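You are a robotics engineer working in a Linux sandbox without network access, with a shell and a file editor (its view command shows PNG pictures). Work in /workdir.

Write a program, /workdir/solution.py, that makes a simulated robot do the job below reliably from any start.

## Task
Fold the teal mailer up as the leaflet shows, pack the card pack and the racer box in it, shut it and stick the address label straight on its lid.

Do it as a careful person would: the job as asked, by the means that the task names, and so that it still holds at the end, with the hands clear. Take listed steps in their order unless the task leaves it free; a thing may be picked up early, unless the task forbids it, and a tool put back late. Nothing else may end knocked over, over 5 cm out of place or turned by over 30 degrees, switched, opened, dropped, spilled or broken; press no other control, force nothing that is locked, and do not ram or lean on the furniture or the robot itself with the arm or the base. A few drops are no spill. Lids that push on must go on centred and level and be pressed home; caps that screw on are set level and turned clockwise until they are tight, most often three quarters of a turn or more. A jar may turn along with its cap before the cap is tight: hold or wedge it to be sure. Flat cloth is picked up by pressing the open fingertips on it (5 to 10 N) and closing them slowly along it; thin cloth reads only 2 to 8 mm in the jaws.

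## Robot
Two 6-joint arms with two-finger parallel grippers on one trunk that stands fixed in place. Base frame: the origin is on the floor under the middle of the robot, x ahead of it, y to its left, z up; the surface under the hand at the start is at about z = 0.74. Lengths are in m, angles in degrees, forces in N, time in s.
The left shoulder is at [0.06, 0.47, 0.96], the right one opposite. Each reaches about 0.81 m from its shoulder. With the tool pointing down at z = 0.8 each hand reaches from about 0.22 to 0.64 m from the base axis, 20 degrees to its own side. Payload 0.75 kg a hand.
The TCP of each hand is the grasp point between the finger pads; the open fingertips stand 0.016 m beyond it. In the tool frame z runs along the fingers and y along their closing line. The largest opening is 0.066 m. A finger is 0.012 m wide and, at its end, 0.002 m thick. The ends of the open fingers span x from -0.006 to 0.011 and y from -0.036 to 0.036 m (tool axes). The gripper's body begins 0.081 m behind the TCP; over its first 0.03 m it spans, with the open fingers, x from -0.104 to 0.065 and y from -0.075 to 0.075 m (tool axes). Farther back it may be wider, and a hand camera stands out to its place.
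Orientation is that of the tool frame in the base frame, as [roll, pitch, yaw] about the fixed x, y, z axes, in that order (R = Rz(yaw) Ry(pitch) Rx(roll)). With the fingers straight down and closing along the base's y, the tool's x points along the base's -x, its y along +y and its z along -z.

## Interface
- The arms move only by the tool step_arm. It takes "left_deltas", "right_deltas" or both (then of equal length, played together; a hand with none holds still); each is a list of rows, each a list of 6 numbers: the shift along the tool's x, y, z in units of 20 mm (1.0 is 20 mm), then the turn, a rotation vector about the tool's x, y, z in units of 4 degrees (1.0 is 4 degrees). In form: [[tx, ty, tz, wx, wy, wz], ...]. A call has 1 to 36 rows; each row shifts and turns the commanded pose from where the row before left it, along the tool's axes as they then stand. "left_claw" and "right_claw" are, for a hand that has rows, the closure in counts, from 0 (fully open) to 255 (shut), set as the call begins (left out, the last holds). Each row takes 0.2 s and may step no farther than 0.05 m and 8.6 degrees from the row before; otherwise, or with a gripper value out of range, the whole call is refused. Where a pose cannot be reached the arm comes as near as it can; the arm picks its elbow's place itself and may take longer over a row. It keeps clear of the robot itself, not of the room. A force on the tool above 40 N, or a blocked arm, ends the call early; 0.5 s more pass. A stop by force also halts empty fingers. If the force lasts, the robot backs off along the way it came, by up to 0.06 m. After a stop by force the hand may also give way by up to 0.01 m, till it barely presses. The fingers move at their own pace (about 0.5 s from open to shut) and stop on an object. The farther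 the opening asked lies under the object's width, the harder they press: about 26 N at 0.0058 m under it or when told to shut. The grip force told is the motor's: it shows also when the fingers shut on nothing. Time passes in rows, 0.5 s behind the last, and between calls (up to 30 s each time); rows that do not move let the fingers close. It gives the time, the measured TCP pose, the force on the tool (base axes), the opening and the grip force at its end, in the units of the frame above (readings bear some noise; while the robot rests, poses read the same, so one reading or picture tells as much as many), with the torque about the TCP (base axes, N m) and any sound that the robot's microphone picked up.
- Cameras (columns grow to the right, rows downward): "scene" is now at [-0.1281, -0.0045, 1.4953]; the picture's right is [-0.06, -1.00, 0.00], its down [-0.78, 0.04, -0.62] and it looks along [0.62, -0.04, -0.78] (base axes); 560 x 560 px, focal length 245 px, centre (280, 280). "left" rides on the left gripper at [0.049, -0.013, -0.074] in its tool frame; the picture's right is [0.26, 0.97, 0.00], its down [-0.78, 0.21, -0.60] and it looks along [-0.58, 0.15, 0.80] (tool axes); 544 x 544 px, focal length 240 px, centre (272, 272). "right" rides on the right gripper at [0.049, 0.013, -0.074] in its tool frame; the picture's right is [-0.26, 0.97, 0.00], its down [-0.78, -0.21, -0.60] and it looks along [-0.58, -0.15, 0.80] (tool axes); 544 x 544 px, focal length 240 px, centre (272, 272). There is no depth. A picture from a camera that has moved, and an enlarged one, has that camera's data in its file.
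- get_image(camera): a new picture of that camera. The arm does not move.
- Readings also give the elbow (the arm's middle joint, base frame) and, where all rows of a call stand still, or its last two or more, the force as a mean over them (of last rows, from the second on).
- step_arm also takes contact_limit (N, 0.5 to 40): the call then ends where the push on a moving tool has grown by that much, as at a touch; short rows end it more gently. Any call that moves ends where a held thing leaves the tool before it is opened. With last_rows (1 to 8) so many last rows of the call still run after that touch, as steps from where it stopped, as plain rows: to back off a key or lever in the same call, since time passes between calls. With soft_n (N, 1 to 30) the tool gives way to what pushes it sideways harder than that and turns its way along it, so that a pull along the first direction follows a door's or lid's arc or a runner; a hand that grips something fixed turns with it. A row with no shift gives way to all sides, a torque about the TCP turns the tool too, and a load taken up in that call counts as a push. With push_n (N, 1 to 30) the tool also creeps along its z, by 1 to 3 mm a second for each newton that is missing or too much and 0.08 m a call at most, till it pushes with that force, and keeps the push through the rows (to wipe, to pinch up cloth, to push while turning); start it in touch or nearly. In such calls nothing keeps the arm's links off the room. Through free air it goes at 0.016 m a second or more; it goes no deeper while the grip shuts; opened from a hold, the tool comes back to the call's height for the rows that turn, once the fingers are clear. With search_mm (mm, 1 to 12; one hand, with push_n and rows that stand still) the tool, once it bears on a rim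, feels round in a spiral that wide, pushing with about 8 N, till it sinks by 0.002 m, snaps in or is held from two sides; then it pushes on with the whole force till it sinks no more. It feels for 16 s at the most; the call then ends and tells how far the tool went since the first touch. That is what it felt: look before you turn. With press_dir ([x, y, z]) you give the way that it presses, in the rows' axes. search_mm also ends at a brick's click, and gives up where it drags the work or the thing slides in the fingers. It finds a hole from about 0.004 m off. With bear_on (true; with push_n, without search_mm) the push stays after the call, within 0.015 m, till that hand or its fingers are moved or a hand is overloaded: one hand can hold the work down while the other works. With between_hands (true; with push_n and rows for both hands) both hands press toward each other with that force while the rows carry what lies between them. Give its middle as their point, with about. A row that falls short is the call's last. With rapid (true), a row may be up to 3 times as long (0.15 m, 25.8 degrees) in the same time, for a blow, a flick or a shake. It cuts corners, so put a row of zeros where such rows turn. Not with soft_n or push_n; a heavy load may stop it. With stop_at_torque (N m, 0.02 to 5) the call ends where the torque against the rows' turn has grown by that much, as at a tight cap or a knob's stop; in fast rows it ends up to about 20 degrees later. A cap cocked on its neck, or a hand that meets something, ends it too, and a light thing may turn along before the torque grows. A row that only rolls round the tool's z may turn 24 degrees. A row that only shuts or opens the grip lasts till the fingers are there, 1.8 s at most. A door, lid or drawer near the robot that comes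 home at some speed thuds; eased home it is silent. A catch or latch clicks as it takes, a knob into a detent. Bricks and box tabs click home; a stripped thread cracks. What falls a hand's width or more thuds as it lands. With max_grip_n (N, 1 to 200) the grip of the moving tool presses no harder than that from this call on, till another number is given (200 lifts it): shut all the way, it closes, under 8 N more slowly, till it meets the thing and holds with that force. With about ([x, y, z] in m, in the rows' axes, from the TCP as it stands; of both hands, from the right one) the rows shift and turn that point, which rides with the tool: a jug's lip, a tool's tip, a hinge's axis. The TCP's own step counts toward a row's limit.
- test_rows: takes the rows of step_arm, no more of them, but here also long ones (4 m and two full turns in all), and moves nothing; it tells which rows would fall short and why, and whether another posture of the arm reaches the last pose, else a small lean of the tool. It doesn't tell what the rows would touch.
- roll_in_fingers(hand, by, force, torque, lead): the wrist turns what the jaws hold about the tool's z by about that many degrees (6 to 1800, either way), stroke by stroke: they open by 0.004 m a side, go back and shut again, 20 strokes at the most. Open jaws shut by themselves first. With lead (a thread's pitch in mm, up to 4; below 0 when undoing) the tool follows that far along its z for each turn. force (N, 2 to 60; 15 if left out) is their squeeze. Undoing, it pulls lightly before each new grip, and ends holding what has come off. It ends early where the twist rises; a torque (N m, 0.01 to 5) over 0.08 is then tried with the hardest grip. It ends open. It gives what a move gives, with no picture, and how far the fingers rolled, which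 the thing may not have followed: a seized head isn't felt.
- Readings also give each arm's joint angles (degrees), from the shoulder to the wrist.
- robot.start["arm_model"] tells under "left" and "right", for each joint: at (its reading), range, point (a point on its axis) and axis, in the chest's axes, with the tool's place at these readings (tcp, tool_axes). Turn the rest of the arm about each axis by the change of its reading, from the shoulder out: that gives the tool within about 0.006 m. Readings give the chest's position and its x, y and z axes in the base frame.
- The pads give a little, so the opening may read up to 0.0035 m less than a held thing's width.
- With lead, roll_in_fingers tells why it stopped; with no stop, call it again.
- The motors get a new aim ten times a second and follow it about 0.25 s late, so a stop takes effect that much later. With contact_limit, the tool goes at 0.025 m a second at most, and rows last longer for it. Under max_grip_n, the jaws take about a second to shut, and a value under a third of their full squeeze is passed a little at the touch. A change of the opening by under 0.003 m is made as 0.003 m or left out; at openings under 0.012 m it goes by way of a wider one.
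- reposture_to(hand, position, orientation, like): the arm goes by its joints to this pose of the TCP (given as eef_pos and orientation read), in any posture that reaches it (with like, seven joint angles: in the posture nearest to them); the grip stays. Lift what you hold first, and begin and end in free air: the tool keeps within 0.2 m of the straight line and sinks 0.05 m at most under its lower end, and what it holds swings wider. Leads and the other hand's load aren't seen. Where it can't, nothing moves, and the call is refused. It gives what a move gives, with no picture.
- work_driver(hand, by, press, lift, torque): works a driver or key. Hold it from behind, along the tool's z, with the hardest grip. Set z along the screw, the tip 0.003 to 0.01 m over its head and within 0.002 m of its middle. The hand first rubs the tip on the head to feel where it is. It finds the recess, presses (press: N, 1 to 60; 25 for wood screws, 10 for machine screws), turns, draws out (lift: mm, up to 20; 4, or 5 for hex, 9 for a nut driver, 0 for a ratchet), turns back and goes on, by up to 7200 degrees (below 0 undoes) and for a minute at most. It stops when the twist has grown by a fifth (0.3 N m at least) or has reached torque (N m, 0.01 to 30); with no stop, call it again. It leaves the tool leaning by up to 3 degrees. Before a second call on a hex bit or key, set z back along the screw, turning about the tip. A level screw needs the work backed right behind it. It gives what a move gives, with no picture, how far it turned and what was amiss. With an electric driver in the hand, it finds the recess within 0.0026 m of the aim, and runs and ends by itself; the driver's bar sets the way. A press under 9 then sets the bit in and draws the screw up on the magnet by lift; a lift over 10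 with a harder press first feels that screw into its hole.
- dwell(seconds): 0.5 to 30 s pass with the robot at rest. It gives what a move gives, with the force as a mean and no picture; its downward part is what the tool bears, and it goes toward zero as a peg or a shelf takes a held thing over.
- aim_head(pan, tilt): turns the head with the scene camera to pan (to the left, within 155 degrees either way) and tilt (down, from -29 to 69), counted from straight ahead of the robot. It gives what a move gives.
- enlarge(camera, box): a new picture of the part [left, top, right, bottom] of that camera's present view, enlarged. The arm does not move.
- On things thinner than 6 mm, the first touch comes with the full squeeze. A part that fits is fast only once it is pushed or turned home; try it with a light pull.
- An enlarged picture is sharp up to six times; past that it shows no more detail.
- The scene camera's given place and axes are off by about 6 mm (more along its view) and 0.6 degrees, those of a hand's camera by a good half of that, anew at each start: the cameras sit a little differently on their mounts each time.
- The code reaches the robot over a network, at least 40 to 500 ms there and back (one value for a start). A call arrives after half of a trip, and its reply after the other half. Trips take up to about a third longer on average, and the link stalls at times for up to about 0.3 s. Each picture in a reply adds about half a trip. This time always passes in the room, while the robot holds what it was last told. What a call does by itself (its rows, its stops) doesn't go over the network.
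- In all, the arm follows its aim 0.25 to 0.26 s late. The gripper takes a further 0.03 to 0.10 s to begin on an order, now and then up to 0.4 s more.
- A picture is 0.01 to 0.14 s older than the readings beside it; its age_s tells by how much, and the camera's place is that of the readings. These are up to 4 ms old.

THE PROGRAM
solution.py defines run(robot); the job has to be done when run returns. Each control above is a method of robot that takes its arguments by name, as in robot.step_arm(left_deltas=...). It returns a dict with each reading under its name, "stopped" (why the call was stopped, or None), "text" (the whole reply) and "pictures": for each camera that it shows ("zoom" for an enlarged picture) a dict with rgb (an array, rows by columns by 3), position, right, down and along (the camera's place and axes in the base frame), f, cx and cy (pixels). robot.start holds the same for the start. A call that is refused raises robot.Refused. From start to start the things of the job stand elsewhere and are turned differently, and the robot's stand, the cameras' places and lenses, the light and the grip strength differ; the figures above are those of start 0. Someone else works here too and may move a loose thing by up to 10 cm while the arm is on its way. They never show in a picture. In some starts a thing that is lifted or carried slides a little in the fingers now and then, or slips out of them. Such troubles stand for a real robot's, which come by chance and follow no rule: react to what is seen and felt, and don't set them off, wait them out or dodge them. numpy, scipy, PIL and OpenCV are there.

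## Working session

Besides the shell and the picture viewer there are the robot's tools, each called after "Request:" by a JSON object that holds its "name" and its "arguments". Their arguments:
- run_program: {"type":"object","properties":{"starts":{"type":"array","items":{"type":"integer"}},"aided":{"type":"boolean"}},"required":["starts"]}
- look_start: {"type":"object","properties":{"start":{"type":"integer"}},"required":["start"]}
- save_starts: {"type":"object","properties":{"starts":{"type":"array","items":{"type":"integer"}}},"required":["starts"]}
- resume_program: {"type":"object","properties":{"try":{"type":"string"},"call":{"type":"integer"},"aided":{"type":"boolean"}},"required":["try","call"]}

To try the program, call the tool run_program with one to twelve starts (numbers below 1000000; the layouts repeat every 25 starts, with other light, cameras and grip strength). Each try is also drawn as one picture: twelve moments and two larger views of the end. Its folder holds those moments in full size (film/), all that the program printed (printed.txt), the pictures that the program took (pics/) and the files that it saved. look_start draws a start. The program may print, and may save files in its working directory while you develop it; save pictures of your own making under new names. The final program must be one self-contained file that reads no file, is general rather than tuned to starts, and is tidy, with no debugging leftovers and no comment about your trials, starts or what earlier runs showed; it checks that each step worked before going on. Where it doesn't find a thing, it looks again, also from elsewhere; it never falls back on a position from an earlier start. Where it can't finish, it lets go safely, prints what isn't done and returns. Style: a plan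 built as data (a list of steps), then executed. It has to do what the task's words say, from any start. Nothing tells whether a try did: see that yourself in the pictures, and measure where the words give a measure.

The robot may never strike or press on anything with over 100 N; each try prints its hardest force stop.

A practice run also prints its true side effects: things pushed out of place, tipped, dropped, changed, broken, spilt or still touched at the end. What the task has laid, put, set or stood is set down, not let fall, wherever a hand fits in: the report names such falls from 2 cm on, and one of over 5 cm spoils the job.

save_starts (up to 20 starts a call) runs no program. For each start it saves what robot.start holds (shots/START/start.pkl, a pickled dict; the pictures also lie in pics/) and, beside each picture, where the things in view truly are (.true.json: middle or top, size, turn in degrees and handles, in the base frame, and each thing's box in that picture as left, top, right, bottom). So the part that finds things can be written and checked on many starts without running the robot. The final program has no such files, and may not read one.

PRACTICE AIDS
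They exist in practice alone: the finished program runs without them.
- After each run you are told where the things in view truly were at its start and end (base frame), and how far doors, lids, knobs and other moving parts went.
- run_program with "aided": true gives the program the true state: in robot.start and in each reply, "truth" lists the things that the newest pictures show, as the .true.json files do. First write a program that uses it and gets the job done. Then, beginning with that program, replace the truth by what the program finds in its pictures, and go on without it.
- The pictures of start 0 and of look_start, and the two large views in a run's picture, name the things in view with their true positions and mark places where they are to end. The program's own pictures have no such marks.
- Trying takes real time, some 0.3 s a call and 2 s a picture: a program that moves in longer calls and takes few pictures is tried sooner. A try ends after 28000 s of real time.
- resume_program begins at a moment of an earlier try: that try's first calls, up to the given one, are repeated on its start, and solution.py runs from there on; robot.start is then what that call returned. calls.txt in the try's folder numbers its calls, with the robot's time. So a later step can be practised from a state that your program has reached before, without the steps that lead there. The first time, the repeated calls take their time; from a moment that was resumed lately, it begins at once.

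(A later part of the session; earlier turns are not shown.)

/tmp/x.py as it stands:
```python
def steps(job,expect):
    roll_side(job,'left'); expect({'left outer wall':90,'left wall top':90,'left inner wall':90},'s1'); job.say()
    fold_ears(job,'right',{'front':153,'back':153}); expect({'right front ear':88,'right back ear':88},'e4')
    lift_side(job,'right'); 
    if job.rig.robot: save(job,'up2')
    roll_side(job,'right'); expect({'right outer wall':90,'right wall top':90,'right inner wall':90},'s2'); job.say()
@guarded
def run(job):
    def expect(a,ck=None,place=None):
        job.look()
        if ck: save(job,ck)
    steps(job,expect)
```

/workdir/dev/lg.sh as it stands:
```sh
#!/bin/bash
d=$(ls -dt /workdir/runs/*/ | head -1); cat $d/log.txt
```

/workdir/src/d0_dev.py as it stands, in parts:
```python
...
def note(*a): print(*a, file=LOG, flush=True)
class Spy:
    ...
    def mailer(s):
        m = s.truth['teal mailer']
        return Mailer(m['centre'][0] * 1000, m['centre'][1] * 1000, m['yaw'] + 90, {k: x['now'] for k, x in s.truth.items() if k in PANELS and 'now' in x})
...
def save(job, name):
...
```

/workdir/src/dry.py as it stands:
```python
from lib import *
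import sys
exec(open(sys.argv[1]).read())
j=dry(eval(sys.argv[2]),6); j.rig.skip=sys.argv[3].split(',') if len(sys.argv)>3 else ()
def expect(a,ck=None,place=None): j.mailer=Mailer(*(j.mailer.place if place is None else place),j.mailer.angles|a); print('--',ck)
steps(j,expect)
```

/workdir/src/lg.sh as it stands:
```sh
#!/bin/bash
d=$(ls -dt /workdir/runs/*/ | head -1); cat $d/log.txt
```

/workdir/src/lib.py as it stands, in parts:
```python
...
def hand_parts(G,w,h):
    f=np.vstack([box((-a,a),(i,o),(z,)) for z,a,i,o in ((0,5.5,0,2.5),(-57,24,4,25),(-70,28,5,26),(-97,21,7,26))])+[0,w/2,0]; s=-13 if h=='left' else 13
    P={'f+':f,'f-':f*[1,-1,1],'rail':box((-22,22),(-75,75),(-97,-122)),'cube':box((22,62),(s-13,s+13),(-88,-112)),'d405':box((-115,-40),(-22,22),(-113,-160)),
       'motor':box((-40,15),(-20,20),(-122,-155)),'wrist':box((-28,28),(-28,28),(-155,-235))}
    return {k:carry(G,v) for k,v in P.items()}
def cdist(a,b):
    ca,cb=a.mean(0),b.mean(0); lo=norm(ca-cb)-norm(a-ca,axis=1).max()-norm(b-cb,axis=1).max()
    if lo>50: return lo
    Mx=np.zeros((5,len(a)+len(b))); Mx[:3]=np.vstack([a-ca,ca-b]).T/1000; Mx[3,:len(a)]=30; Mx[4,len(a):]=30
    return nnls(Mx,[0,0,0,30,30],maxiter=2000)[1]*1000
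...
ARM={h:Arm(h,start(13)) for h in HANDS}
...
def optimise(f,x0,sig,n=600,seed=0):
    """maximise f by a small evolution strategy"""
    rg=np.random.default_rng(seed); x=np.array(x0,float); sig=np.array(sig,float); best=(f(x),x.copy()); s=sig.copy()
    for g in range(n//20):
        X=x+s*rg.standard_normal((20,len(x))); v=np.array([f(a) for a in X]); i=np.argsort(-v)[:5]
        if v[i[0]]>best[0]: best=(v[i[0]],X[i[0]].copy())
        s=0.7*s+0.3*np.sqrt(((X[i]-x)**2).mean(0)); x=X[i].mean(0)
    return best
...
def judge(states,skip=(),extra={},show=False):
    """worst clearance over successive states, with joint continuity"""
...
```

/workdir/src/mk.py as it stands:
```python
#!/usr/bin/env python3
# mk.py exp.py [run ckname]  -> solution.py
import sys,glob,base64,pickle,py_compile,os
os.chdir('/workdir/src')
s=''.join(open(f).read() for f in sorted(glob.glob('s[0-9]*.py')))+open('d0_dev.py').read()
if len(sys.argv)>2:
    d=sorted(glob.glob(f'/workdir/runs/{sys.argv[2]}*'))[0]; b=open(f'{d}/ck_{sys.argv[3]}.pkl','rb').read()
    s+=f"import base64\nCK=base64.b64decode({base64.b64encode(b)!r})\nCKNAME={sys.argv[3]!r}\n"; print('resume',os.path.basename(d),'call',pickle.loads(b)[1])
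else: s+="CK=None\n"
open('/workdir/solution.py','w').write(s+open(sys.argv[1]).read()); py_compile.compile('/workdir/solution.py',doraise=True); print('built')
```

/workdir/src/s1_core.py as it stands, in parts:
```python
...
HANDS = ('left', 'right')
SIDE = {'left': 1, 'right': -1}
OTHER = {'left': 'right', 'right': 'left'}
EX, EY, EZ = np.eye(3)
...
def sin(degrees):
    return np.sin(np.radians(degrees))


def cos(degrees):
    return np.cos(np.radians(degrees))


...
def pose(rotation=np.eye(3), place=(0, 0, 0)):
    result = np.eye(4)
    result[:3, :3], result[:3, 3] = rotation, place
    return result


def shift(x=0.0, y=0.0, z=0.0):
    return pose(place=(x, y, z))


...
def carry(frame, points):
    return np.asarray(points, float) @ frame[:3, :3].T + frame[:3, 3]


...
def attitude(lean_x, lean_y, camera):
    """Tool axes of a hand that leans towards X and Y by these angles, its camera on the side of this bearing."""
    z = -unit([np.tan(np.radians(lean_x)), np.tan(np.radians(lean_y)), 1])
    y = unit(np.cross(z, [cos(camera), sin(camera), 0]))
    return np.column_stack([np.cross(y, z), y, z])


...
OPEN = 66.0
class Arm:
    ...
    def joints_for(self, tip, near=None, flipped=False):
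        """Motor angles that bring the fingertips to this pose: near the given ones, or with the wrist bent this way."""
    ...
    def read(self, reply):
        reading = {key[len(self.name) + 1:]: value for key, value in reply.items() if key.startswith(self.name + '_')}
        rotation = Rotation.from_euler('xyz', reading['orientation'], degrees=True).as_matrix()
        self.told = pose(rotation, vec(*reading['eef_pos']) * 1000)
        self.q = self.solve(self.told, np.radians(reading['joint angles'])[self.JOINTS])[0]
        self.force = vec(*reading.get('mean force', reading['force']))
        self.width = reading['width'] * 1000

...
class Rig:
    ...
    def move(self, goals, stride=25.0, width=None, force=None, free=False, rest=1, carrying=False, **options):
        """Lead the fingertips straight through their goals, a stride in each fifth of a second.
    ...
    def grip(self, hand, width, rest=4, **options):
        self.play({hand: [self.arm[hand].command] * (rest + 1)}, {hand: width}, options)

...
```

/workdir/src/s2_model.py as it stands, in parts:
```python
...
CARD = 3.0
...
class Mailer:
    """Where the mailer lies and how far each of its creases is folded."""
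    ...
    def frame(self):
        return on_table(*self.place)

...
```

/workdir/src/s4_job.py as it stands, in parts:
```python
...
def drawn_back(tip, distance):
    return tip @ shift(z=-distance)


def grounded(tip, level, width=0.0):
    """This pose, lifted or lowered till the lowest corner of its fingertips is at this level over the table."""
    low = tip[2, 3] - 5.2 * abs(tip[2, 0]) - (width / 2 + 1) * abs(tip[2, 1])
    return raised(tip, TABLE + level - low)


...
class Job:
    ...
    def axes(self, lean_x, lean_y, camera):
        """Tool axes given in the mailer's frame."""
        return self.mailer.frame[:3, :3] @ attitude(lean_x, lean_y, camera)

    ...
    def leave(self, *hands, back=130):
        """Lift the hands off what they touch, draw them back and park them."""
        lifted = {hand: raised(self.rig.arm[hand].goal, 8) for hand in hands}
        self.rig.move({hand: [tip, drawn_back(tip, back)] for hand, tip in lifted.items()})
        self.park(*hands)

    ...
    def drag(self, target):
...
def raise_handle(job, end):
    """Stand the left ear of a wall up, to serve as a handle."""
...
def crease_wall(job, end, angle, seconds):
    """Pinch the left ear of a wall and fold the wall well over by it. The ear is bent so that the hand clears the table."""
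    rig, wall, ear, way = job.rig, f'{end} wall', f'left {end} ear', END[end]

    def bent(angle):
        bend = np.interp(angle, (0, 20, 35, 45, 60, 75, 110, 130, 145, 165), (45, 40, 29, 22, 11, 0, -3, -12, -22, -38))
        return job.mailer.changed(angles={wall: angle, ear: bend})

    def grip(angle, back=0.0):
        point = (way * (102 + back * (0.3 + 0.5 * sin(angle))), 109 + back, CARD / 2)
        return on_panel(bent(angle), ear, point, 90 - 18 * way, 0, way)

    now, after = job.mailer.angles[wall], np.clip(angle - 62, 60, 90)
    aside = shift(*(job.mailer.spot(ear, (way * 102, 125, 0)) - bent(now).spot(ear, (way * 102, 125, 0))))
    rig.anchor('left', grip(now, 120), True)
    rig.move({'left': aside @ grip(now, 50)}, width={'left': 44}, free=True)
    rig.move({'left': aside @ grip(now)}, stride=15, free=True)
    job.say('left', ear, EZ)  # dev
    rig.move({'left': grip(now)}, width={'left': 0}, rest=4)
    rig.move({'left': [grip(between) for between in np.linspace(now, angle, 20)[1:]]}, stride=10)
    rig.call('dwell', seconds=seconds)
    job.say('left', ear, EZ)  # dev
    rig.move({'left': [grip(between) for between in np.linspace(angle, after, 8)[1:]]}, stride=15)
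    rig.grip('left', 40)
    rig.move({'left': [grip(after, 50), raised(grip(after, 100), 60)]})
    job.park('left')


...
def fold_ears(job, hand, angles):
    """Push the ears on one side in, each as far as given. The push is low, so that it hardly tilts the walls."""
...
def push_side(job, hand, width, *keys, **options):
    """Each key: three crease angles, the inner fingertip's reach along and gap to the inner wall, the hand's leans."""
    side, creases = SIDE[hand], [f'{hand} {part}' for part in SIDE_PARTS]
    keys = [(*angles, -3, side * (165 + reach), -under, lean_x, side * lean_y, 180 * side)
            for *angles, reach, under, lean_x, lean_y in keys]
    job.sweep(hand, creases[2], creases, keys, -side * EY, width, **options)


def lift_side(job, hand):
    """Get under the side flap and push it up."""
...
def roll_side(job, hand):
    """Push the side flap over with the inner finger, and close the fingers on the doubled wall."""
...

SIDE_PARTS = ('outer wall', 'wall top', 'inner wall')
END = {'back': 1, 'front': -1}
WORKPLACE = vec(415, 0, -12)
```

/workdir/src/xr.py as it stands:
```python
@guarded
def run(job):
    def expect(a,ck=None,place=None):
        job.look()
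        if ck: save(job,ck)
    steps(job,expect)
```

Request:
{"name": "resume_program", "arguments": {"try": "052_start13", "call": 313, "aided": true}}

```text
start 13: the program ran to its end; ended at 658 s after 33 calls; force stops 1, the hardest at 40 N; side effects: order box left side is still touched; order box left inner is still touched; picture: runs/054_start13/film.png
truly, at the start (base frame, m): teal mailer middle [0.348, 0.0, 0.741], turned -90.0 degrees; card pack middle [0.345, 0.323, 0.758], turned -6.0 degrees; teal mailer inside top [0.352, 0.0, 0.743], turned -90.0 degrees; racer box middle [0.365, 0.452, 0.76], turned -13.0 degrees; address label middle [0.278, -0.348, 0.815], turned -99.0 degrees; teal mailer right outer wall middle [0.347, -0.126, 0.741], turned to -0.0 degrees (shut 90.0, open 0.0); teal mailer left inner wall middle [0.348, 0.197, 0.741], turned to 0.0 degrees (shut 90.0, open 0.0); teal mailer right wall top middle [0.347, -0.162, 0.741], turned to 0.0 degrees (shut 90.0, open 0.0); teal mailer right front ear middle [0.26, -0.115, 0.741], turned to -0.0 degrees (shut 90.0, open 0.0); teal mailer left wall top middle [0.348, 0.162, 0.741], turned to 0.0 degrees (shut 90.0, open 0.0); teal mailer right back ear middle [0.435, -0.115, 0.741], turned to 0.0 degrees (shut 90.0, open 0.0); teal mailer right inner wall middle [0.347, -0.197, 0.741], turned to 0.0 degrees (shut 90.0, open 0.0); teal mailer left outer wall middle [0.348, 0.126, 0.741], turned to -0.0 degrees (shut 90.0, open 0.0); teal mailer front wall middle [0.259, 0.0, 0.741], turned to 0.0 degrees (shut 90.0, open 0.0); teal mailer back wall middle [0.437, 0.0, 0.741], turned to -0.0 degrees (shut 90.0, open 0.0); teal mailer left back ear middle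 [0.436, 0.115, 0.741], turned to 0.0 degrees (shut 90.0, open 0.0)
truly, at the end (base frame, m): teal mailer middle [0.393, 0.202, 0.815], turned -19.0 degrees; card pack middle [0.35, 0.336, 0.758], turned -2.0 degrees; teal mailer inside top [0.395, 0.206, 0.813], turned -19.0 degrees; racer box middle [0.365, 0.452, 0.76], turned -13.0 degrees; address label middle [0.278, -0.348, 0.815], turned -99.0 degrees; teal mailer left wall top middle [0.319, 0.281, 0.845], turned to 58.7 degrees (shut 90.0, open 0.0); teal mailer left inner wall middle [0.317, 0.257, 0.825], turned to 120.8 degrees (shut 90.0, open 0.0); teal mailer left outer wall middle [0.311, 0.257, 0.822], turned to 90.4 degrees (shut 90.0, open 0.0); teal mailer left front ear middle [0.302, 0.235, 0.85], turned to 89.9 degrees (shut 90.0, open 0.0); teal mailer left lid wing middle [0.336, 0.368, 0.821], turned to 1.0 degrees (shut 90.0, open 0.0); teal mailer front wall middle [0.378, 0.189, 0.881], turned to 80.9 degrees (shut 90.0, open 0.0); teal mailer back wall middle [0.418, 0.262, 0.791], turned to 81.0 degrees (shut 90.0, open 0.0); teal mailer lid middle [0.435, 0.334, 0.837], turned to 0.3 degrees (shut 90.0, open 0.0); order board middle [0.355, 0.393, 0.744], turned -9.0 degrees; teal mailer right front ear middle [0.475, 0.175, 0.88], turned to 77.8 degrees (shut 90.0, open 0.0); teal mailer tuck flap middle [0.451, 0.403, 0.882], turned to -0.0 degrees (shut 90.0, open 0.0)
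truly, parts that move: teal mailer right outer wall turns from 90 (shut) to 0 (open) degrees: -0 at the start, -0 to 1.3 on the way, 0.8 at the end; teal mailer left inner wall turns from 90 (shut) to 0 (open) degrees: 0 at the start, 0 to 121.2 on the way, 120.8 at the end; teal mailer right wall top turns from 90 (shut) to 0 (open) degrees: 0 at the start, 0 to 0 on the way, -0 at the end; teal mailer right front ear turns from 90 (shut) to 0 (open) degrees: -0 at the start, -0 to 78.1 on the way, 77.8 at the end; teal mailer left wall top turns from 90 (shut) to 0 (open) degrees: 0 at the start, 0 to 71 on the way, 58.7 at the end; teal mailer right back ear turns from 90 (shut) to 0 (open) degrees: 0 at the start, 0 to 76.4 on the way, 75.9 at the end; teal mailer right inner wall turns from 90 (shut) to 0 (open) degrees: 0 at the start, 0 to 0.3 on the way, 0.3 at the end; teal mailer left outer wall turns from 90 (shut) to 0 (open) degrees: -0 at the start, -0 to 91.2 on the way, 90.4 at the end
```

```bash
cd /workdir/src; ./lg.sh | tail -n +5
```

```text
s04 liw=69 low=90 lwt=67 lfe=95 fw=80 rfe=78 rbe=76 bw=80 at [431.   0.  -7.] tip [ -4.5 211.2  -0.9] F [-5.  8.  5.] w 44.1
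s05 liw=90 low=91 lwt=63 lfe=95 fw=80 rfe=78 rbe=76 bw=80 at [432.   0.  -7.] tip [-5.  94.6 26.9] F [-7. 12.  5.] w 28.9
STOP 329 stopped in row 4 (left hand): the held thing left the tool; the commanded pose is now the measured one
s06 liw=107 low=90 lwt=61 lfe=89 fw=80 rfe=78 bw=80 rbe=76 at [433.   0.  -8.] tip [-5.1 94.5 28.2] F [-6. 12. -0.] w 18.2
s07 liw=118 low=90 lwt=61 lfe=90 fw=81 rfe=78 bw=81 rbe=76 at [434.  -3.  -7.] tip [-4.7 93.7 31.6] F [-6. 12.  0.] w 8.0
s08 liw=106 low=89 lwt=52 lfe=89 fw=81 rfe=78 rbe=76 bw=81 at [435.   4.  -8.] tip [-6.2 95.4 31.9] F [ 2. -3. -0.] w 25.5
look [318. 217. -20.] fw=81 bw=81 lfe=89 lbe=90? low=88 lwt=50 liw=100 rfe=78 rbe=76 
== checkpoint s1 call 343 t 651.5
s09 lwt=50 lfe=89 low=88 liw=100 fw=81 bw=81 rfe=78 rbe=76 at [318. 217. -20.] tip [ 223.2 -459.2  234.3] F [10.  3. -0.] w 0.0
STOP 346 stopped in row 4 (left hand): the force on the tool passed its limit at 40 N (the readings are from after the stop); the commanded pose is now the mea
(-12, 20 * side), job.axes(-8, 22 * side, -90 * side))
  File "solution.py", line 763, in hold_down
    self.rig.move({hand: drawn_back(tip, 30)}, free=True)
  File "solution.py", line 294, in move
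    self.play({hand: way + way[-1:] * rest for hand, way in commands.items()}, width or {}, options)
  File "solution.py", line 321, in play
    raise (Slip if 'held thing' in trouble else Setback)(f'a move was stopped: {trouble}')
<run_path>.Setback: a move was stopped: stopped in row 4 (left hand): the force on the tool passed its limit at 40 N (the readings are from after the stop); the commanded
```

```bash
cd /workdir/src; cat > x8.py <<'E'
@guarded
def run(job):
    hand='left'; rig, side = job.rig, SIDE[hand]; inward = -side * job.mailer.frame[:3, 1]
    SNAP[0]=True
    rig.move({hand: shift(*(-OPEN / 2 * cos(50) * inward - OPEN / 2 * sin(50) * EZ)) @ rig.arm[hand].goal})
    rig.grip(hand, OPEN)
    say=job.say; job.say=lambda *a:None
    push_side(job, hand, OPEN, (60, 22, 16, 44, 3, -28, 50), (86, 22, 16, 44, 1, -28, 42), (86, 42, 24, 44, 0, -28, 32), (86, 62, 34, 44, 0, -28, 24), stride=7)
    push_side(job, hand, 56, (86, 62, 34, 44, 0, -28, 24), (88, 76, 46, 44, 0, -28, 18), stride=6)
    push_side(job, hand, 44, (88, 76, 46, 44, 0, -28, 18), (90, 82, 58, 44, 0, -28, 12), stride=6)
    del job.say
    def go(width,lean,level,down=0,inw=2,y=94.7):
        place = carry(job.mailer.frame, (-3, side * (y - max(width, 10) / 2), level))
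        rig.move({hand: pose(job.axes(-28, side * lean, 180 * side), place)}, stride=4, width={hand: width}, force={hand: inw * inward-down*EZ}, rest=3)
        note('go',width,lean,level,down,'grip',rig.robot.last['left_grip_force'],rig.heard); job.say(hand, 'floor', side * EY)
    go(30,8,30); go(18,3,30); save(job,'sq')
    go(13,0,30,5,0); go(13,0,25,12,0); go(13,0,20,18,0); go(10,0,18,18,0); go(0,0,18,18,0); go(10,0,18,5,0); go(20,0,18,0,0)
E
python3 mk.py x8.py 052 up
```

```text
resume 052_start13 call 313
built
```

Request:
{"name": "resume_program", "arguments": {"try": "052_start13", "call": 313, "aided": true}}

```text
start 13: the program ran to its end; ended at 650 s after 28 calls; force stops 0; side effects: order box is still touched; order box left side is still touched; order box left inner is still touched; picture: runs/055_start13/film.png
truly, at the start (base frame, m): teal mailer middle [0.348, 0.0, 0.741], turned -90.0 degrees; card pack middle [0.345, 0.323, 0.758], turned -6.0 degrees; teal mailer inside top [0.352, 0.0, 0.743], turned -90.0 degrees; racer box middle [0.365, 0.452, 0.76], turned -13.0 degrees; address label middle [0.278, -0.348, 0.815], turned -99.0 degrees; teal mailer right outer wall middle [0.347, -0.126, 0.741], turned to -0.0 degrees (shut 90.0, open 0.0); teal mailer left inner wall middle [0.348, 0.197, 0.741], turned to 0.0 degrees (shut 90.0, open 0.0); teal mailer right wall top middle [0.347, -0.162, 0.741], turned to 0.0 degrees (shut 90.0, open 0.0); teal mailer right front ear middle [0.26, -0.115, 0.741], turned to -0.0 degrees (shut 90.0, open 0.0); teal mailer left wall top middle [0.348, 0.162, 0.741], turned to 0.0 degrees (shut 90.0, open 0.0); teal mailer right back ear middle [0.435, -0.115, 0.741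], turned to 0.0 degrees (shut 90.0, open 0.0); teal mailer right inner wall middle [0.347, -0.197, 0.741], turned to 0.0 degrees (shut 90.0, open 0.0); teal mailer left outer wall middle [0.348, 0.126, 0.741], turned to -0.0 degrees (shut 90.0, open 0.0); teal mailer front wall middle [0.259, 0.0, 0.741], turned to 0.0 degrees (shut 90.0, open 0.0); teal mailer back wall middle [0.437, 0.0, 0.741], turned to -0.0 degrees (shut 90.0, open 0.0); teal mailer left back ear middle [0.436, 0.115, 0.741], turned to 0.0 degrees (shut 90.0, open 0.0)
truly, at the end (base frame, m): teal mailer middle [0.438, 0.003, 0.745], turned -99.0 degrees; card pack middle [0.345, 0.323, 0.758], turned -6.0 degrees; teal mailer inside top [0.442, 0.003, 0.746], turned -99.0 degrees; racer box middle [0.365, 0.452, 0.76], turned -13.0 degrees; address label middle [0.278, -0.348, 0.815], turned -99.0 degrees; teal mailer left outer wall middle [0.453, 0.094, 0.78], turned to 90.1 degrees (shut 90.0, open 0.0); teal mailer left inner wall middle [0.451, 0.083, 0.785], turned to 113.0 degrees (shut 90.0, open 0.0); teal mailer left front ear middle [0.417, 0.097, 0.782], turned to 89.7 degrees (shut 90.0, open 0.0); teal mailer left wall top middle [0.452, 0.09, 0.815], turned to 56.8 degrees (shut 90.0, open 0.0); teal mailer front wall middle [0.378, 0.012, 0.777], turned to 81.6 degrees (shut 90.0, open 0.0); teal mailer right front ear middle [0.386, -0.086, 0.776], turned to 77.8 degrees (shut 90.0, open 0.0); teal mailer right back ear middle [0.459, -0.099, 0.776], turned to 76.1 degrees (shut 90.0, open 0.0); teal mailer back wall middle [0.498, -0.008, 0.777], turned to 81.6 degrees (shut 90.0, open 0.0); teal mailer right outer wall middle [0.418, -0.121, 0.741], turned to 1.9 degrees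 (shut 90.0, open 0.0); teal mailer right wall top middle [0.412, -0.156, 0.742], turned to 0.0 degrees (shut 90.0, open 0.0); teal mailer left lid wing middle [0.528, 0.092, 0.867], turned to 0.0 degrees (shut 90.0, open 0.0)
truly, parts that move: teal mailer right outer wall turns from 90 (shut) to 0 (open) degrees: -0 at the start, -0 to 1.9 on the way, 1.9 at the end; teal mailer left inner wall turns from 90 (shut) to 0 (open) degrees: 0 at the start, 0 to 118.8 on the way, 113 at the end; teal mailer right wall top turns from 90 (shut) to 0 (open) degrees: 0 at the start, 0 to 0 on the way, 0 at the end; teal mailer right front ear turns from 90 (shut) to 0 (open) degrees: -0 at the start, -0 to 78.1 on the way, 77.8 at the end; teal mailer left wall top turns from 90 (shut) to 0 (open) degrees: 0 at the start, 0 to 71.6 on the way, 56.8 at the end; teal mailer right back ear turns from 90 (shut) to 0 (open) degrees: 0 at the start, 0 to 76.4 on the way, 76.1 at the end; teal mailer right inner wall turns from 90 (shut) to 0 (open) degrees: 0 at the start, 0 to 0 on the way, 0 at the end; teal mailer left outer wall turns from 90 (shut) to 0 (open) degrees: -0 at the start, -0 to 91.3 on the way, 90.1 at the end
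```

```bash
cd /workdir/src; ./lg.sh
```

```text
go 30 8 30 0 grip 2.7 
s00 liw=85 low=90 lwt=65 lfe=94 fw=80 rfe=78 rbe=76 bw=80 at [432.   0.  -7.] tip [-4.9 94.8 29.1] F [-6. 11.  4.] w 30.8
STOP 322 stopped in row 4 (left hand): the held thing left the tool; the commanded pose is now the measured one
go 18 3 30 0 grip 4.3 
s01 liw=104 low=89 lwt=61 lfe=90 fw=80 rfe=78 bw=80 rbe=76 at [433.   0.  -8.] tip [-5.9 94.7 31.9] F [-2.  6. -1.] w 19.4
== checkpoint sq call 324 t 630.0
STOP 325 stopped in row 3 (left hand): the held thing left the tool; the commanded pose is now the measured one
STOP 326 stopped in row 3 (left hand): the held thing left the tool; the commanded pose is now the measured one
go 13 0 30 5 grip 1.5 
s02 liw=114 low=90 lwt=61 lfe=90 fw=81 rfe=78 bw=81 rbe=76 at [432.  -3.  -6.] tip [-6.1 94.7 30.8] F [-5.  7.  4.] w 12.2
go 13 0 25 12 grip 1.0 
s03 low=90 liw=117 lfe=90 lwt=60 fw=82 rfe=78 rbe=76 bw=82 at [431.   2.  -6.] tip [-9.6 94.4 13.3] F [-0.  1.  4.] w 11.8
go 13 0 20 18 grip 0.4 
s04 low=90 liw=117 lfe=90 lwt=60 fw=82 rfe=78 rbe=76 bw=82 at [430.   4.  -6.] tip [-11.2  94.8   5.1] F [-2.  2. 14.] w 11.8
STOP 333 stopped in row 4 (left hand): the held thing left the tool; the commanded pose is now the measured one
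go 10 0 18 18 grip 2.7 
s05 low=90 liw=118 lfe=90 lwt=60 fw=82 rfe=78 rbe=76 bw=82 at [431.   3.  -6.] tip [-11.2  95.    5.6] F [ 4. -6.  1.] w 10.3
go 0 0 18 18 grip 25.1 
s06 low=90 liw=119 lfe=90 lwt=61 fw=82 rfe=78 rbe=76 bw=82 at [431.   3.  -6.] tip [-11.1  94.    5.7] F [ 4. -5.  1.] w 8.4
go 10 0 18 5 grip 1.8 
s07 low=90 liw=119 lfe=90 lwt=60 fw=82 rfe=78 rbe=76 bw=82 at [435.   3.  -7.] tip [-10.1  94.6  13.3] F [ 1. -1. -9.] w 10.3
go 20 0 18 0 grip 2.6 
s08 low=90 liw=113 lfe=90 lwt=57 fw=82 rfe=78 rbe=76 bw=82 row=2 at [438.   3.  -9.] tip [-10.3  94.9  22.2] F [-6. 13.  0.] w 18.6
```

```bash
cd /workdir/src; ls ../runs/04[0-8]*/ck_* ../runs/02[5-9]*/ck_*; cat x5.py; grep -h "look\|checkpoint" ../runs/04[4-8]*/log.txt | cut -c1-150; cat ../runs/045*/log.txt | cut -c1-170
```

```text
../runs/025_start13/ck_cal.pkl
../runs/025_start13/ck_drag.pkl
../runs/025_start13/ck_pinch.pkl
../runs/027_start13/ck_drag.pkl
../runs/028_start13/ck_back.pkl
../runs/028_start13/ck_pinch.pkl
../runs/042_start13/ck_b2.pkl
../runs/043_start13/ck_b2.pkl
../runs/044_start13/ck_b2.pkl
../runs/044_start13/ck_d2.pkl
../runs/044_start13/ck_f.pkl
../runs/044_start13/ck_h.pkl
../runs/045_start13/ck_b1.pkl
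../runs/045_start13/ck_b2.pkl
../runs/045_start13/ck_d2.pkl
../runs/045_start13/ck_f1.pkl
../runs/045_start13/ck_h.pkl
../runs/048_start13/ck_d3.pkl
../runs/048_start13/ck_e1.pkl
../runs/048_start13/ck_e2.pkl
../runs/048_start13/ck_f2.pkl
../runs/048_start13/ck_h2.pkl
../runs/048_start13/ck_r1.pkl
def steps(job,expect):
    rig=job.rig
    raise_handle(job); expect({'right back ear':56})
    g=swing_back_wall(job,108,-58,[(20,50,0),(45,28,0),(75,0,0)])
    job.leave('left')
    rig.move({'right':[g(*k) for k in through([(75,0),(97,0),(45,10)])]},stride=10); rig.grip('right',34); job.say()
    rig.move({'right':g(45,10,back=120)}); job.park('right'); expect({'right back ear':16,'back wall':42},'b1')
    mv=vec(365,0,0)-job.mailer.place
    g=swing_back_wall(job,85,-56,[(60,0,0),(100,0,1),(136,0,1)],True,mv)
    rig.move({'right':[g(*k,1) for k in through([(136,0),(86,0)])]},stride=15); rig.grip('right',34); job.say()
    rig.move({'right':g(86,0,1,back=130)}); job.park('right'); expect({'right back ear':3,'back wall':86},'b2'); job.say()
== checkpoint h call 82 t 170.3
== checkpoint b2 call 100 t 221.3
== checkpoint d2 call 112 t 244.3
== checkpoint f call 143 t 314.2
== checkpoint h call 87 t 175.9
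== checkpoint b1 call 103 t 214.3
== checkpoint d2 call 116 t 239.2
== checkpoint b2 call 132 t 287.1
== checkpoint f1 call 165 t 350.5
== checkpoint d3 call 141 t 306.1
== checkpoint h2 call 170 t 354.5
== checkpoint f2 call 186 t 404.9
== checkpoint e1 call 208 t 456.7
== checkpoint e2 call 228 t 505.4
== checkpoint r1 call 253 t 551.8
s00 lbe=18 at [304.   3.   2.] tip [ 89.7 142.9   0.3] F [-2.  6. -7.] w 66.1
s01 lbe=3 at [304.   3.   2.] tip [ 89.1 149.6  -2.9] F [-5.  6.  8.] w 66.1
s02 lbe=48 at [304.   3.   2.] tip [ 90.4 139.7  -2.8] F [ 1.  2. -6.] w 66.1
s03 lbe=21 at [304.   3.   2.] tip [ 88.5 145.1 -20.9] F [-0. -0. 10.] w 66.1
s04 lbe=107 at [304.   4.   2.] tip [ 91.7 131.9  -0.1] F [-8. 10.  2.] w 66.1
s05 lbe=55 at [304.   4.   2.] tip [ 89.8 161.2  -3. ] F [10. -8. -5.] w 66.1
== checkpoint h call 87 t 175.9
s06 lbe=55 at [304.   4.   2.] tip [102.1 113.3  26.5] F [-7.  4.  5.] w 44.1
s07 lbe=-11 bw=129 fw=1 at [303.   4.   1.] tip [102.4 108.9   0.8] F [ 4. -2. -8.] w 1.9
== checkpoint b1 call 103 t 214.3
s08 lbe=6 low=1 at [307.   1.   4.] tip [   2.6 -332.9  256.6] F [ 2.  0. -1.] w 0.0
== checkpoint d2 call 116 t 239.2
s09 lfe=1 at [398.  -2.  -3.] tip [ -47.9 -332.2  257.3] F [ 1.  0. -0.] w 0.0
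s10 lbe=7 bw=63 lfe=1 fw=1 at [398.  -2.  -3.] tip [101.4 108.5  23.3] F [-9.  3.  6.] w 43.7
s11 lbe=-35 low=5 lfe=4 bw=149 fw=3 rbe=-32 at [395.  -5.  -5.] tip [104.4 113.1   0.2] F [ 5. -3.  1.] w 2.3
== checkpoint b2 call 132 t 287.1
s12 liw=1 lwt=1 lfe=1 rbe=-16 at [391.   2.  -9.] tip [  -5.1 -338.1  257.9] F [-1.  1. -0.] w 0.0
s13 fw=1 lfe=1 rbe=-16 bw=88 lwt=1 at [393.   3. -10.] tip [-109.7   49.9   24.5] F [-2.  0. -6.] w 65.7
s14 fw=1 lfe=1 rbe=-16 bw=88 at [393.   3. -10.] tip [-129.7   47.4   -1.5] F [-2.  6. 10.] w 66.1
s15 fw=1 lfe=1 rbe=-16 bw=88 lwt=1 at [394.   2. -11.] tip [-101.6   50.2   42.8] F [-0.  1. -7.] w 65.7
s16 fw=1 lfe=1 rbe=-16 bw=88 at [394.   2. -11.] tip [-131.3   44.9   -1.1] F [ 0. -1.  5.] w 65.7
s17 fw=1 rbe=-16 bw=88 lfe=1 lbe=5 at [394.   3. -11.] tip [-60.9  47.   54.8] F [-7. 11.  2.] w 65.7
s18 fw=1 rbe=-16 bw=88 lfe=1 lbe=5 at [394.   3. -11.] tip [-59.8  46.3  55.1] F [-5.  7.  1.] w 65.7
s19 fw=1 lfe=1 rbe=-16 bw=88 at [394.   3. -11.] tip [-118.7   45.3   44. ] F [ 1. -3.  2.] w 65.7
== checkpoint f1 call 165 t 350.5
s20 liw=1 lwt=1 lfe=1 rbe=-16 at [394.   2. -11.] tip [   1.8 -339.6  251.4] F [ 0. -0. -7.] w 0.0
NOTE 168 left hand out of reach, approached as far as the arm can : row 4 (row 4: the arm would meet the robot's body; short by 0.022 m and 0.0 degrees)
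expect)
  File "solution.py", line 942, in steps
    crease_wall(job,'front',152,15); expect({'front wall':88,'left front ear':0},'f2'); job.say()
  File "solution.py", line 835, in crease_wall
    rig.move({'left': aside @ grip(now, 50)}, width={'left': 44}, free=True)
  File "solution.py", line 288, in move
    self.play({hand: way + way[-1:] * rest for hand, way in commands.items()}, width or {}, options)
  File "solution.py", line 308, in play
    raise Setback(f'a move was stopped: {trouble}')
<run_path>.Setback: a move was stopped: left hand out of reach, approached as far as the arm can
```

```bash
cd /workdir/src; python3 - <<'E'
s=open('s4_job.py').read()
a=s.index("    push_side(job, hand, OPEN, (60, 22, 16, 44, 3, -28, 50), (86, 22"); b=s.index("SIDE_PARTS = (")
s=s[:a]+'''    push_side(job, hand, OPEN, (60, 22, 16, 44, 3, -28, 50), (86, 22, 16, 44, 1, -28, 42), (86, 42, 24, 44, 0, -28, 32),
              (86, 62, 34, 44, 0, -28, 24), stride=7)
    push_side(job, hand, 56, (86, 62, 34, 44, 0, -28, 24), (88, 76, 46, 44, 0, -28, 18), stride=6)
    push_side(job, hand, 44, (88, 76, 46, 44, 0, -28, 18), (90, 82, 58, 44, 0, -28, 12), stride=6)

    def astride(width, lean, level):
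        return pose(job.axes(-28, side * lean, 180 * side), carry(job.mailer.frame, (-3, side * (94.7 - width / 2), level)))

    for width, lean in ((30, 8), (18, 3), (12, 0)):
        rig.move({hand: astride(width, lean, 28)}, stride=4, width={hand: width}, force={hand: inward - 3 * EZ}, rest=3)
        job.say(hand, 'floor', side * EY)  # dev
    rig.grip(hand, 0)
    job.say(hand, 'floor', side * EY)  # dev
    rig.grip(hand, 24)
    job.say(hand, 'floor', side * EY)  # dev
    rig.move({hand: astride(48, 0, 32)}, width={hand: OPEN})
    job.leave(hand)
    job.leave(OTHER[hand])


'''+s[b:]
s=s.replace("(0, 20, 35, 45, 60, 75, 110, 130, 145, 165), (45, 40, 29, 22, 11, 0, -3, -12, -22, -38))","(0, 20, 35, 45, 60, 75, 110, 130, 145, 175), (45, 40, 29, 22, 11, 0, -3, -12, -22, -47))")
s=s.replace("np.clip(angle - 62, 60, 90)","np.clip(angle - 65, 60, 100)")
open('s4_job.py','w').write(s)
E
cat > x7.py <<'E'
def steps(job,expect):
    SNAP[0]=False
    crease_wall(job,'back',172,15); expect({'back wall':95,'left back ear':0},'b2')
    job.drag(Mailer(*WORKPLACE)); expect({},'d3',WORKPLACE)
    raise_handle(job,'front'); expect({'left front ear':55},'h2')
    crease_wall(job,'front',168,15); expect({'front wall':95,'left front ear':0},'f2')
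    SNAP[0]=True
    fold_ears(job,'left',{'front':153,'back':153}); expect({'left front ear':88,'left back ear':88},'e1')
    lift_side(job,'left'); 
    if job.rig.robot: save(job,'up')
    roll_side(job,'left'); expect({'left outer wall':90,'left wall top':90,'left inner wall':90},'s1'); job.say()
E
python3 dry.py x7.py "Mailer(398,-2,-3,{'back wall':63,'left back ear':7})" lfe,rfe,lbe,rbe,floor,row,low,liw,lwt,riw,rwt 2>&1 | tail -50
cat x7.py xr.py > /tmp/x.py; python3 mk.py /tmp/x.py 045 d2
```

```text
28 r.rail-lid=1 r.rail-rw=1
29 r.rail-lid=1 r.rail-rw=1 l.f--fw=3
30 l.f--fw=5 r.rail-lid=1 r.rail-rw=1
31 r.rail-lid=1 r.rail-rw=1
32 r.rail-lid=1 r.rail-rw=1 r.rail-tf=1
-- h2
-- f2
43 r.rail-tf=0 r.rail-lid=0 r.rail-rw=0
44 r.f--fw=3 r.rail-lid=0 r.rail-rw=0
45 r.f--fw=3 r.rail-lid=0 r.rail-rw=0
46 r.f--fw=3 r.rail-lid=0 r.rail-rw=0
47 r.f--fw=3 r.rail-lid=0 r.rail-rw=0
48 r.f--fw=3 r.rail-lid=0 r.rail-rw=0 l.f+-fw=0 l.f--fw=0
49 l.f+-fw=0 l.f--fw=0 r.f--fw=3 r.rail-lid=0 r.rail-rw=0
50 r.f--fw=3 r.rail-lid=0 r.rail-rw=0
51 r.f--fw=3 r.rail-lid=0 r.rail-rw=0
52 r.f--fw=3 r.rail-lid=0 r.rail-rw=0
53 r.f--fw=3 r.rail-lid=0 r.rail-rw=0 l.rail-lw=0 l.f--bw=0 l.f--lw=0 l.f--lid=4
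54 l.f--bw=0 l.f--lid=4 l.f--lw=0 l.rail-lw=0 r.f--fw=3 r.rail-lid=0 r.rail-rw=0
55 r.f--fw=3 r.rail-lid=0 r.rail-rw=0
56 r.f--fw=4 r.rail-lid=0 r.rail-rw=0 r.rail-tf=0
57 r.rail-tf=0
-- e1
59 r.rail-tf=0 r.rail-lid=0 r.rail-rw=0
60 r.f--fw=3 r.rail-lid=0 r.rail-rw=0
61 r.f--fw=3 r.rail-lid=0 r.rail-rw=0
62 r.f--fw=3 r.rail-lid=0 r.rail-rw=0
63 r.f--fw=3 r.rail-lid=0 r.rail-rw=0
64 r.f--fw=3 r.rail-lid=0 r.rail-rw=0
65 r.f--fw=3 r.rail-lid=0 r.rail-rw=0
66 r.f--fw=3 r.rail-lid=0 r.rail-rw=0
67 r.f--fw=3 r.rail-lid=0 r.rail-rw=0
68 r.f--fw=3 r.rail-lid=0 r.rail-rw=0
69 r.f--fw=3 r.rail-lid=0 r.rail-rw=0
70 r.f--fw=3 r.rail-lid=0 r.rail-rw=0
71 r.f--fw=3 r.rail-lid=0 r.rail-rw=0
72 r.f--fw=3 r.rail-lid=0 r.rail-rw=0
73 r.f--fw=3 r.rail-lid=0 r.rail-rw=0
74 r.f--fw=3 r.rail-lid=0 r.rail-rw=0
75 r.f--fw=3 r.rail-lid=0 r.rail-rw=0
76 r.f--fw=3 r.rail-lid=0 r.rail-rw=0
77 r.f--fw=3 r.rail-lid=0 r.rail-rw=0 l.f--fw=5
78 l.f--fw=1 l.d405-lid=3 l.d405-tf=1 r.f--fw=3 r.rail-lid=0 r.rail-rw=0 l.rail-r.cube=22
79 l.f--fw=0 l.d405-lid=3 l.d405-tf=0 r.f--fw=3 r.rail-lid=0 r.rail-rw=0 l.rail-r.cube=17
80 l.f--fw=0 l.d405-lid=3 l.d405-tf=0 r.f--fw=3 r.rail-lid=0 r.rail-rw=0 l.rail-r.cube=14
81 l.f--fw=3 l.d405-tf=0 r.f--fw=3 r.rail-lid=0 r.rail-rw=0 l.f--r.cube=7 l.rail-r.cube=0
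82 l.d405-tf=0 r.f--fw=3 r.rail-lid=0 r.rail-rw=0 l.f--r.cube=7 l.rail-r.cube=4
83 r.f--fw=3 r.rail-lid=0 r.rail-rw=0
84 r.f--fw=4 r.rail-lid=0 r.rail-rw=0 r.rail-tf=0
-- s1
resume 045_start13 call 116
built
```

```bash
cd /workdir/src; cat > o8.py <<'E'
from lib import *
import sys
hand=sys.argv[1]; side=SIDE[hand]; o=OTHER[hand]   # hand = holder
def work(m):
    s=-side; R=m.frame[:3,:3]; out=[]
    for lx,ly,cam,p,w in ((5,46,205,(-32,55,16),0),(-12,53,190,(32,55,16),0),(-28,24,180,(-3,80,58),66),(-28,8,180,(-3,80,28),30),(-28,0,180,(-3,75,30),66)):
        out.append((pose(R@attitude(lx,ly*s,cam*s),carry(m.frame,(p[0],p[1]*s,p[2]))),w))
    return out
ms=[Mailer(*pl,{'back wall':95,'front wall':93,f'{hand} front ear':90,f'{hand} back ear':90}) for pl in ([(425,0,-7),(415,60,-12)] if hand=='left' else [(425,0,-7),(415,-90,-12)])]
def f(x,show=False):
    v=[]
    for i,m in enumerate(ms):
        G=grounded(pose(m.frame[:3,:3]@attitude(x[2],x[3]*side,x[4]*side),carry(m.frame,(x[0],x[1]*side,0))),CARD)
        v.append(judge([(m,{hand:(drawn_back(G,120),0)}),(m,{hand:(drawn_back(G,60),0)}),(m,{hand:(G,0)})],['floor'],show=show))
        if i==0:
            H=hand_parts(G,0,hand); d=min((cdist(a,b),k,kk) for W,w in work(m) for k,a in hand_parts(W,w,o).items() for kk,b in H.items())
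            v.append(d[0]-10)
            if show: print('   hands',d)
    return min(v)-0.05*abs(x[1])
for cam in (180,-130,-90,-45,0,90):
    b=optimise(f,[-5,25,-28 if cam==180 else -10,22,cam],[6,8,6,6,12],100); print(hand,np.round(b[1]),round(b[0]),end=' '); f(b[1],True)
E
(timeout 550 python3 o8.py left > /tmp/o1.txt 2>&1 &  timeout 550 python3 o8.py right > /tmp/o2.txt 2>&1; wait); cat /tmp/o1.txt /tmp/o2.txt | sed "s/[',]//g"
```

```text
left [-20.  15. -29.  45. 169.] 0 [(20 l.f+-fw) (0 l.f+-fw) (0 l.f+-fw)]
   hands (21.25015436536734 rail rail)
[(20 l.f+-fw) (0 l.f+-fw) (0 l.f+-fw)]
left [ -21.    5.  -14.   44. -121.] 0 [(24 l.f+-fw) (0 l.f+-fw) (0 l.f+-fw)]
   hands (17.409450724296356 rail cube)
[(24 l.f+-fw) (0 l.f+-fw) (0 l.f+-fw)]
left [-18.   3. -15.  32. -63.] 0 [(26 l.sing) (1 l.f+-fw) (0 l.f+-fw)]
   hands (16.49849742483363 rail cube)
[(30 l.sing) (1 l.f+-fw) (0 l.f+-fw)]
left [-14.  11. -12.  38. -73.] 0 [(32 l.sing) (4 l.rail-lw) (0 l.f+-fw)]
   hands (27.870035832929783 rail cube)
[(34 l.f+-fw) (4 l.rail-lw) (0 l.f+-fw)]
left [ -1.  27. -10.  23.  28.] 3 [(19 l.rail-tf) (12 l.cube-lw) (4 l.f--fw)]
   hands (18.20179353811899 rail d405)
[(19 l.rail-tf) (12 l.cube-lw) (4 l.f--fw)]
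left [-19.  -1. -10.  43. 124.] 0 [(27 l.f+-lfe) (0 l.d405-tf) (0 l.f+-lfe)]
   hands (13.839838424384363 rail rail)
[(27 l.f+-lfe) (0 l.d405-tf) (0 l.f+-lfe)]
right [-18.  11. -23.  42. 166.] 0 [(8 r.sing) (0 r.f+-fw) (0 r.f+-fw)]
   hands (13.793673970223772 rail rail)
[(15 r.sing) (0 r.f+-fw) (0 r.f+-fw)]
right [ -20.   12.  -11.   40. -112.] 0 [(18 r.sing) (0 r.f--rfe) (0 r.f--fw)]
   hands (15.700136284431467 rail cube)
[(19 r.sing) (0 r.f--rfe) (0 r.f--fw)]
right [-20.   3.  -9.  37. -74.] 0 [(20 r.sing) (4 r.f--fw) (0 r.f--fw)]
   hands (18.581456651074635 rail cube)
[(18 r.sing) (4 r.f--fw) (0 r.f--fw)]
right [-17.   2. -13.  44. -48.] 0 [(18 r.sing) (0 r.f+-rfe) (0 r.f+-rfe)]
   hands (14.014863636926377 rail rail)
[(22 r.sing) (0 r.f+-rfe) (0 r.f+-rfe)]
right [-0. 28. -9. 26. 26.] 1 [(17 r.rail-tf) (8 r.cube-rw) (2 r.f+-rbe)]
   hands (22.108771962731332 rail rail)
[(17 r.rail-tf) (8 r.cube-rw) (2 r.f+-rbe)]
right [-19.  -1. -10.  43. 124.] 0 [(20 r.sing) (0 r.d405-tf) (0 r.f+-fw)]
   hands (13.839838424379531 rail rail)
[(22 r.sing) (0 r.d405-tf) (0 r.f+-fw)]
```

```bash
cd /workdir/src; cat > o9.py <<'E'
from lib import *
for hand in HANDS:
    side=SIDE[hand]; a=ARM[hand]
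    for pl in ([(415,0,-12),(415,-90,-12),(415,0,0),(380,-60,10)] if hand=='left' else [(415,0,-12),(415,70,-12),(415,0,0),(380,50,10)]):
        m=Mailer(*pl); R=m.frame[:3,:3]
        for cam,lx in ((0,-12),(0,0),(180,-28)):
            out=[]
            for ly,p in ((6,(0,200,0)),(47,(0,220,6)),(50,(0,150,90)),(24,(0,80,58)),(0,(0,88,28))):
                try:
                    q=a.joints_for(pose(R@attitude(lx*(p[2]>10),ly*side,cam*side),carry(m.frame,(p[0],p[1]*side,p[2])))); out.append(str(np.degrees(q[3:]).round().astype(int)))
                except Setback: out.append('X')
            print(hand,pl,cam,lx,*out)
print(np.degrees(a.limits).round())
E
python3 o9.py
```

```text
left (415, 0, -12) 0 -12 [   8   48 -165] [ 61  57 138] [ 71  50 142] [  28   34 -169] [ -10   47 -137]
left (415, 0, -12) 0 0 [   8   48 -165] [ 61  57 138] [ 62  59 149] [  28   51 -170] [   0   64 -146]
left (415, 0, -12) 180 -28 [ 7 49 15] [ 60  58 -41] [ 88  40 -52] [21 12 19] [-36  32  68]
left (415, -90, -12) 0 -12 [   6   56 -155] [ 64  53 147] [ 71  45 153] [  19   40 -153] [  -9   63 -133]
left (415, -90, -12) 0 0 [   6   56 -155] [ 64  53 147] [ 63  55 160] [  24   58 -157] X
left (415, -90, -12) 180 -28 [ 6 58 25] [ 63  54 -32] [ 88  33 -42] [ 0 21 46] [-29  45  64]
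left (415, 0, 0) 0 -12 [   7   41 -150] [ 79  46 127] [ 89  39 134] [  20   26 -150] [ -12   49 -121]
left (415, 0, 0) 0 0 [   7   41 -150] [ 79  46 127] [ 76  46 144] [  28   41 -158] [   0   61 -133]
left (415, 0, 0) 180 -28 [ 7 42 29] [ 78  46 -52] [114  31 -67] [-30  11  83] [-38  39  84]
left (380, -60, 10) 0 -12 [   5   37 -126] [117  37 110] [126  24 118] [  -2   25 -109] [ -13   57 -103]
left (380, -60, 10) 0 0 [   5   37 -126] [117  37 110] [103  30 137] [  20   34 -133] [   0   65 -114]
left (380, -60, 10) 180 -28 [ 5 38 53] [115  37 -68] [167  22 -97] [-46  25 117] [-34  54  96]
right (415, 0, -12) 0 -12 [   6   35 -134] [107  40 110] [117  29 120] [   4   22 -120] [ -14   51 -106]
right (415, 0, -12) 0 0 [   6   35 -134] [107  40 110] [ 97  35 136] [  25   33 -143] [   0   59 -119]
right (415, 0, -12) 180 -28 [ 7 36 46] [105  40 -68] [152  26 -89] [-52  19 118] [-37  47  96]
right (415, 70, -12) 0 -12 [   5   41 -125] [115  35 115] [121  22 124] [  -2   29 -110] [ -13   63 -104]
right (415, 70, -12) 0 0 [   5   41 -125] [115  35 115] [ 99  29 143] [  18   38 -130] [   0   71 -114]
right (415, 70, -12) 180 -28 [ 5 42 54] [112  35 -63] [166  19 -95] [-41  27 110] [-32  58  92]
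right (415, 0, 0) 0 -12 [   8   41 -150] [ 79  46 127] [ 89  39 134] [  20   26 -150] [ -12   49 -121]
right (415, 0, 0) 0 0 [   8   41 -150] [ 79  46 127] [ 76  46 144] [  28   41 -158] [   0   61 -133]
right (415, 0, 0) 180 -28 [ 7 42 29] [ 78  46 -52] [114  31 -67] [-29  11  82] [-38  39  84]
right (380, 50, 10) 0 -12 [   7   46 -155] [ 70  50 135] [ 79  42 141] [  22   31 -155] [ -11   52 -128]
right (380, 50, 10) 0 0 [   7   46 -155] [ 70  50 135] [ 69  51 150] [  27   47 -161] [   0   66 -138]
right (380, 50, 10) 180 -28 [ 7 47 25] [ 69  50 -44] [100  33 -57] [-9 13 57] [-35  39  75]
[[-175.  175.]
 [-104.   70.]
 [   2.  178.]
 [-175.  175.]
 [-105.  126.]
 [-175.  175.]]
```

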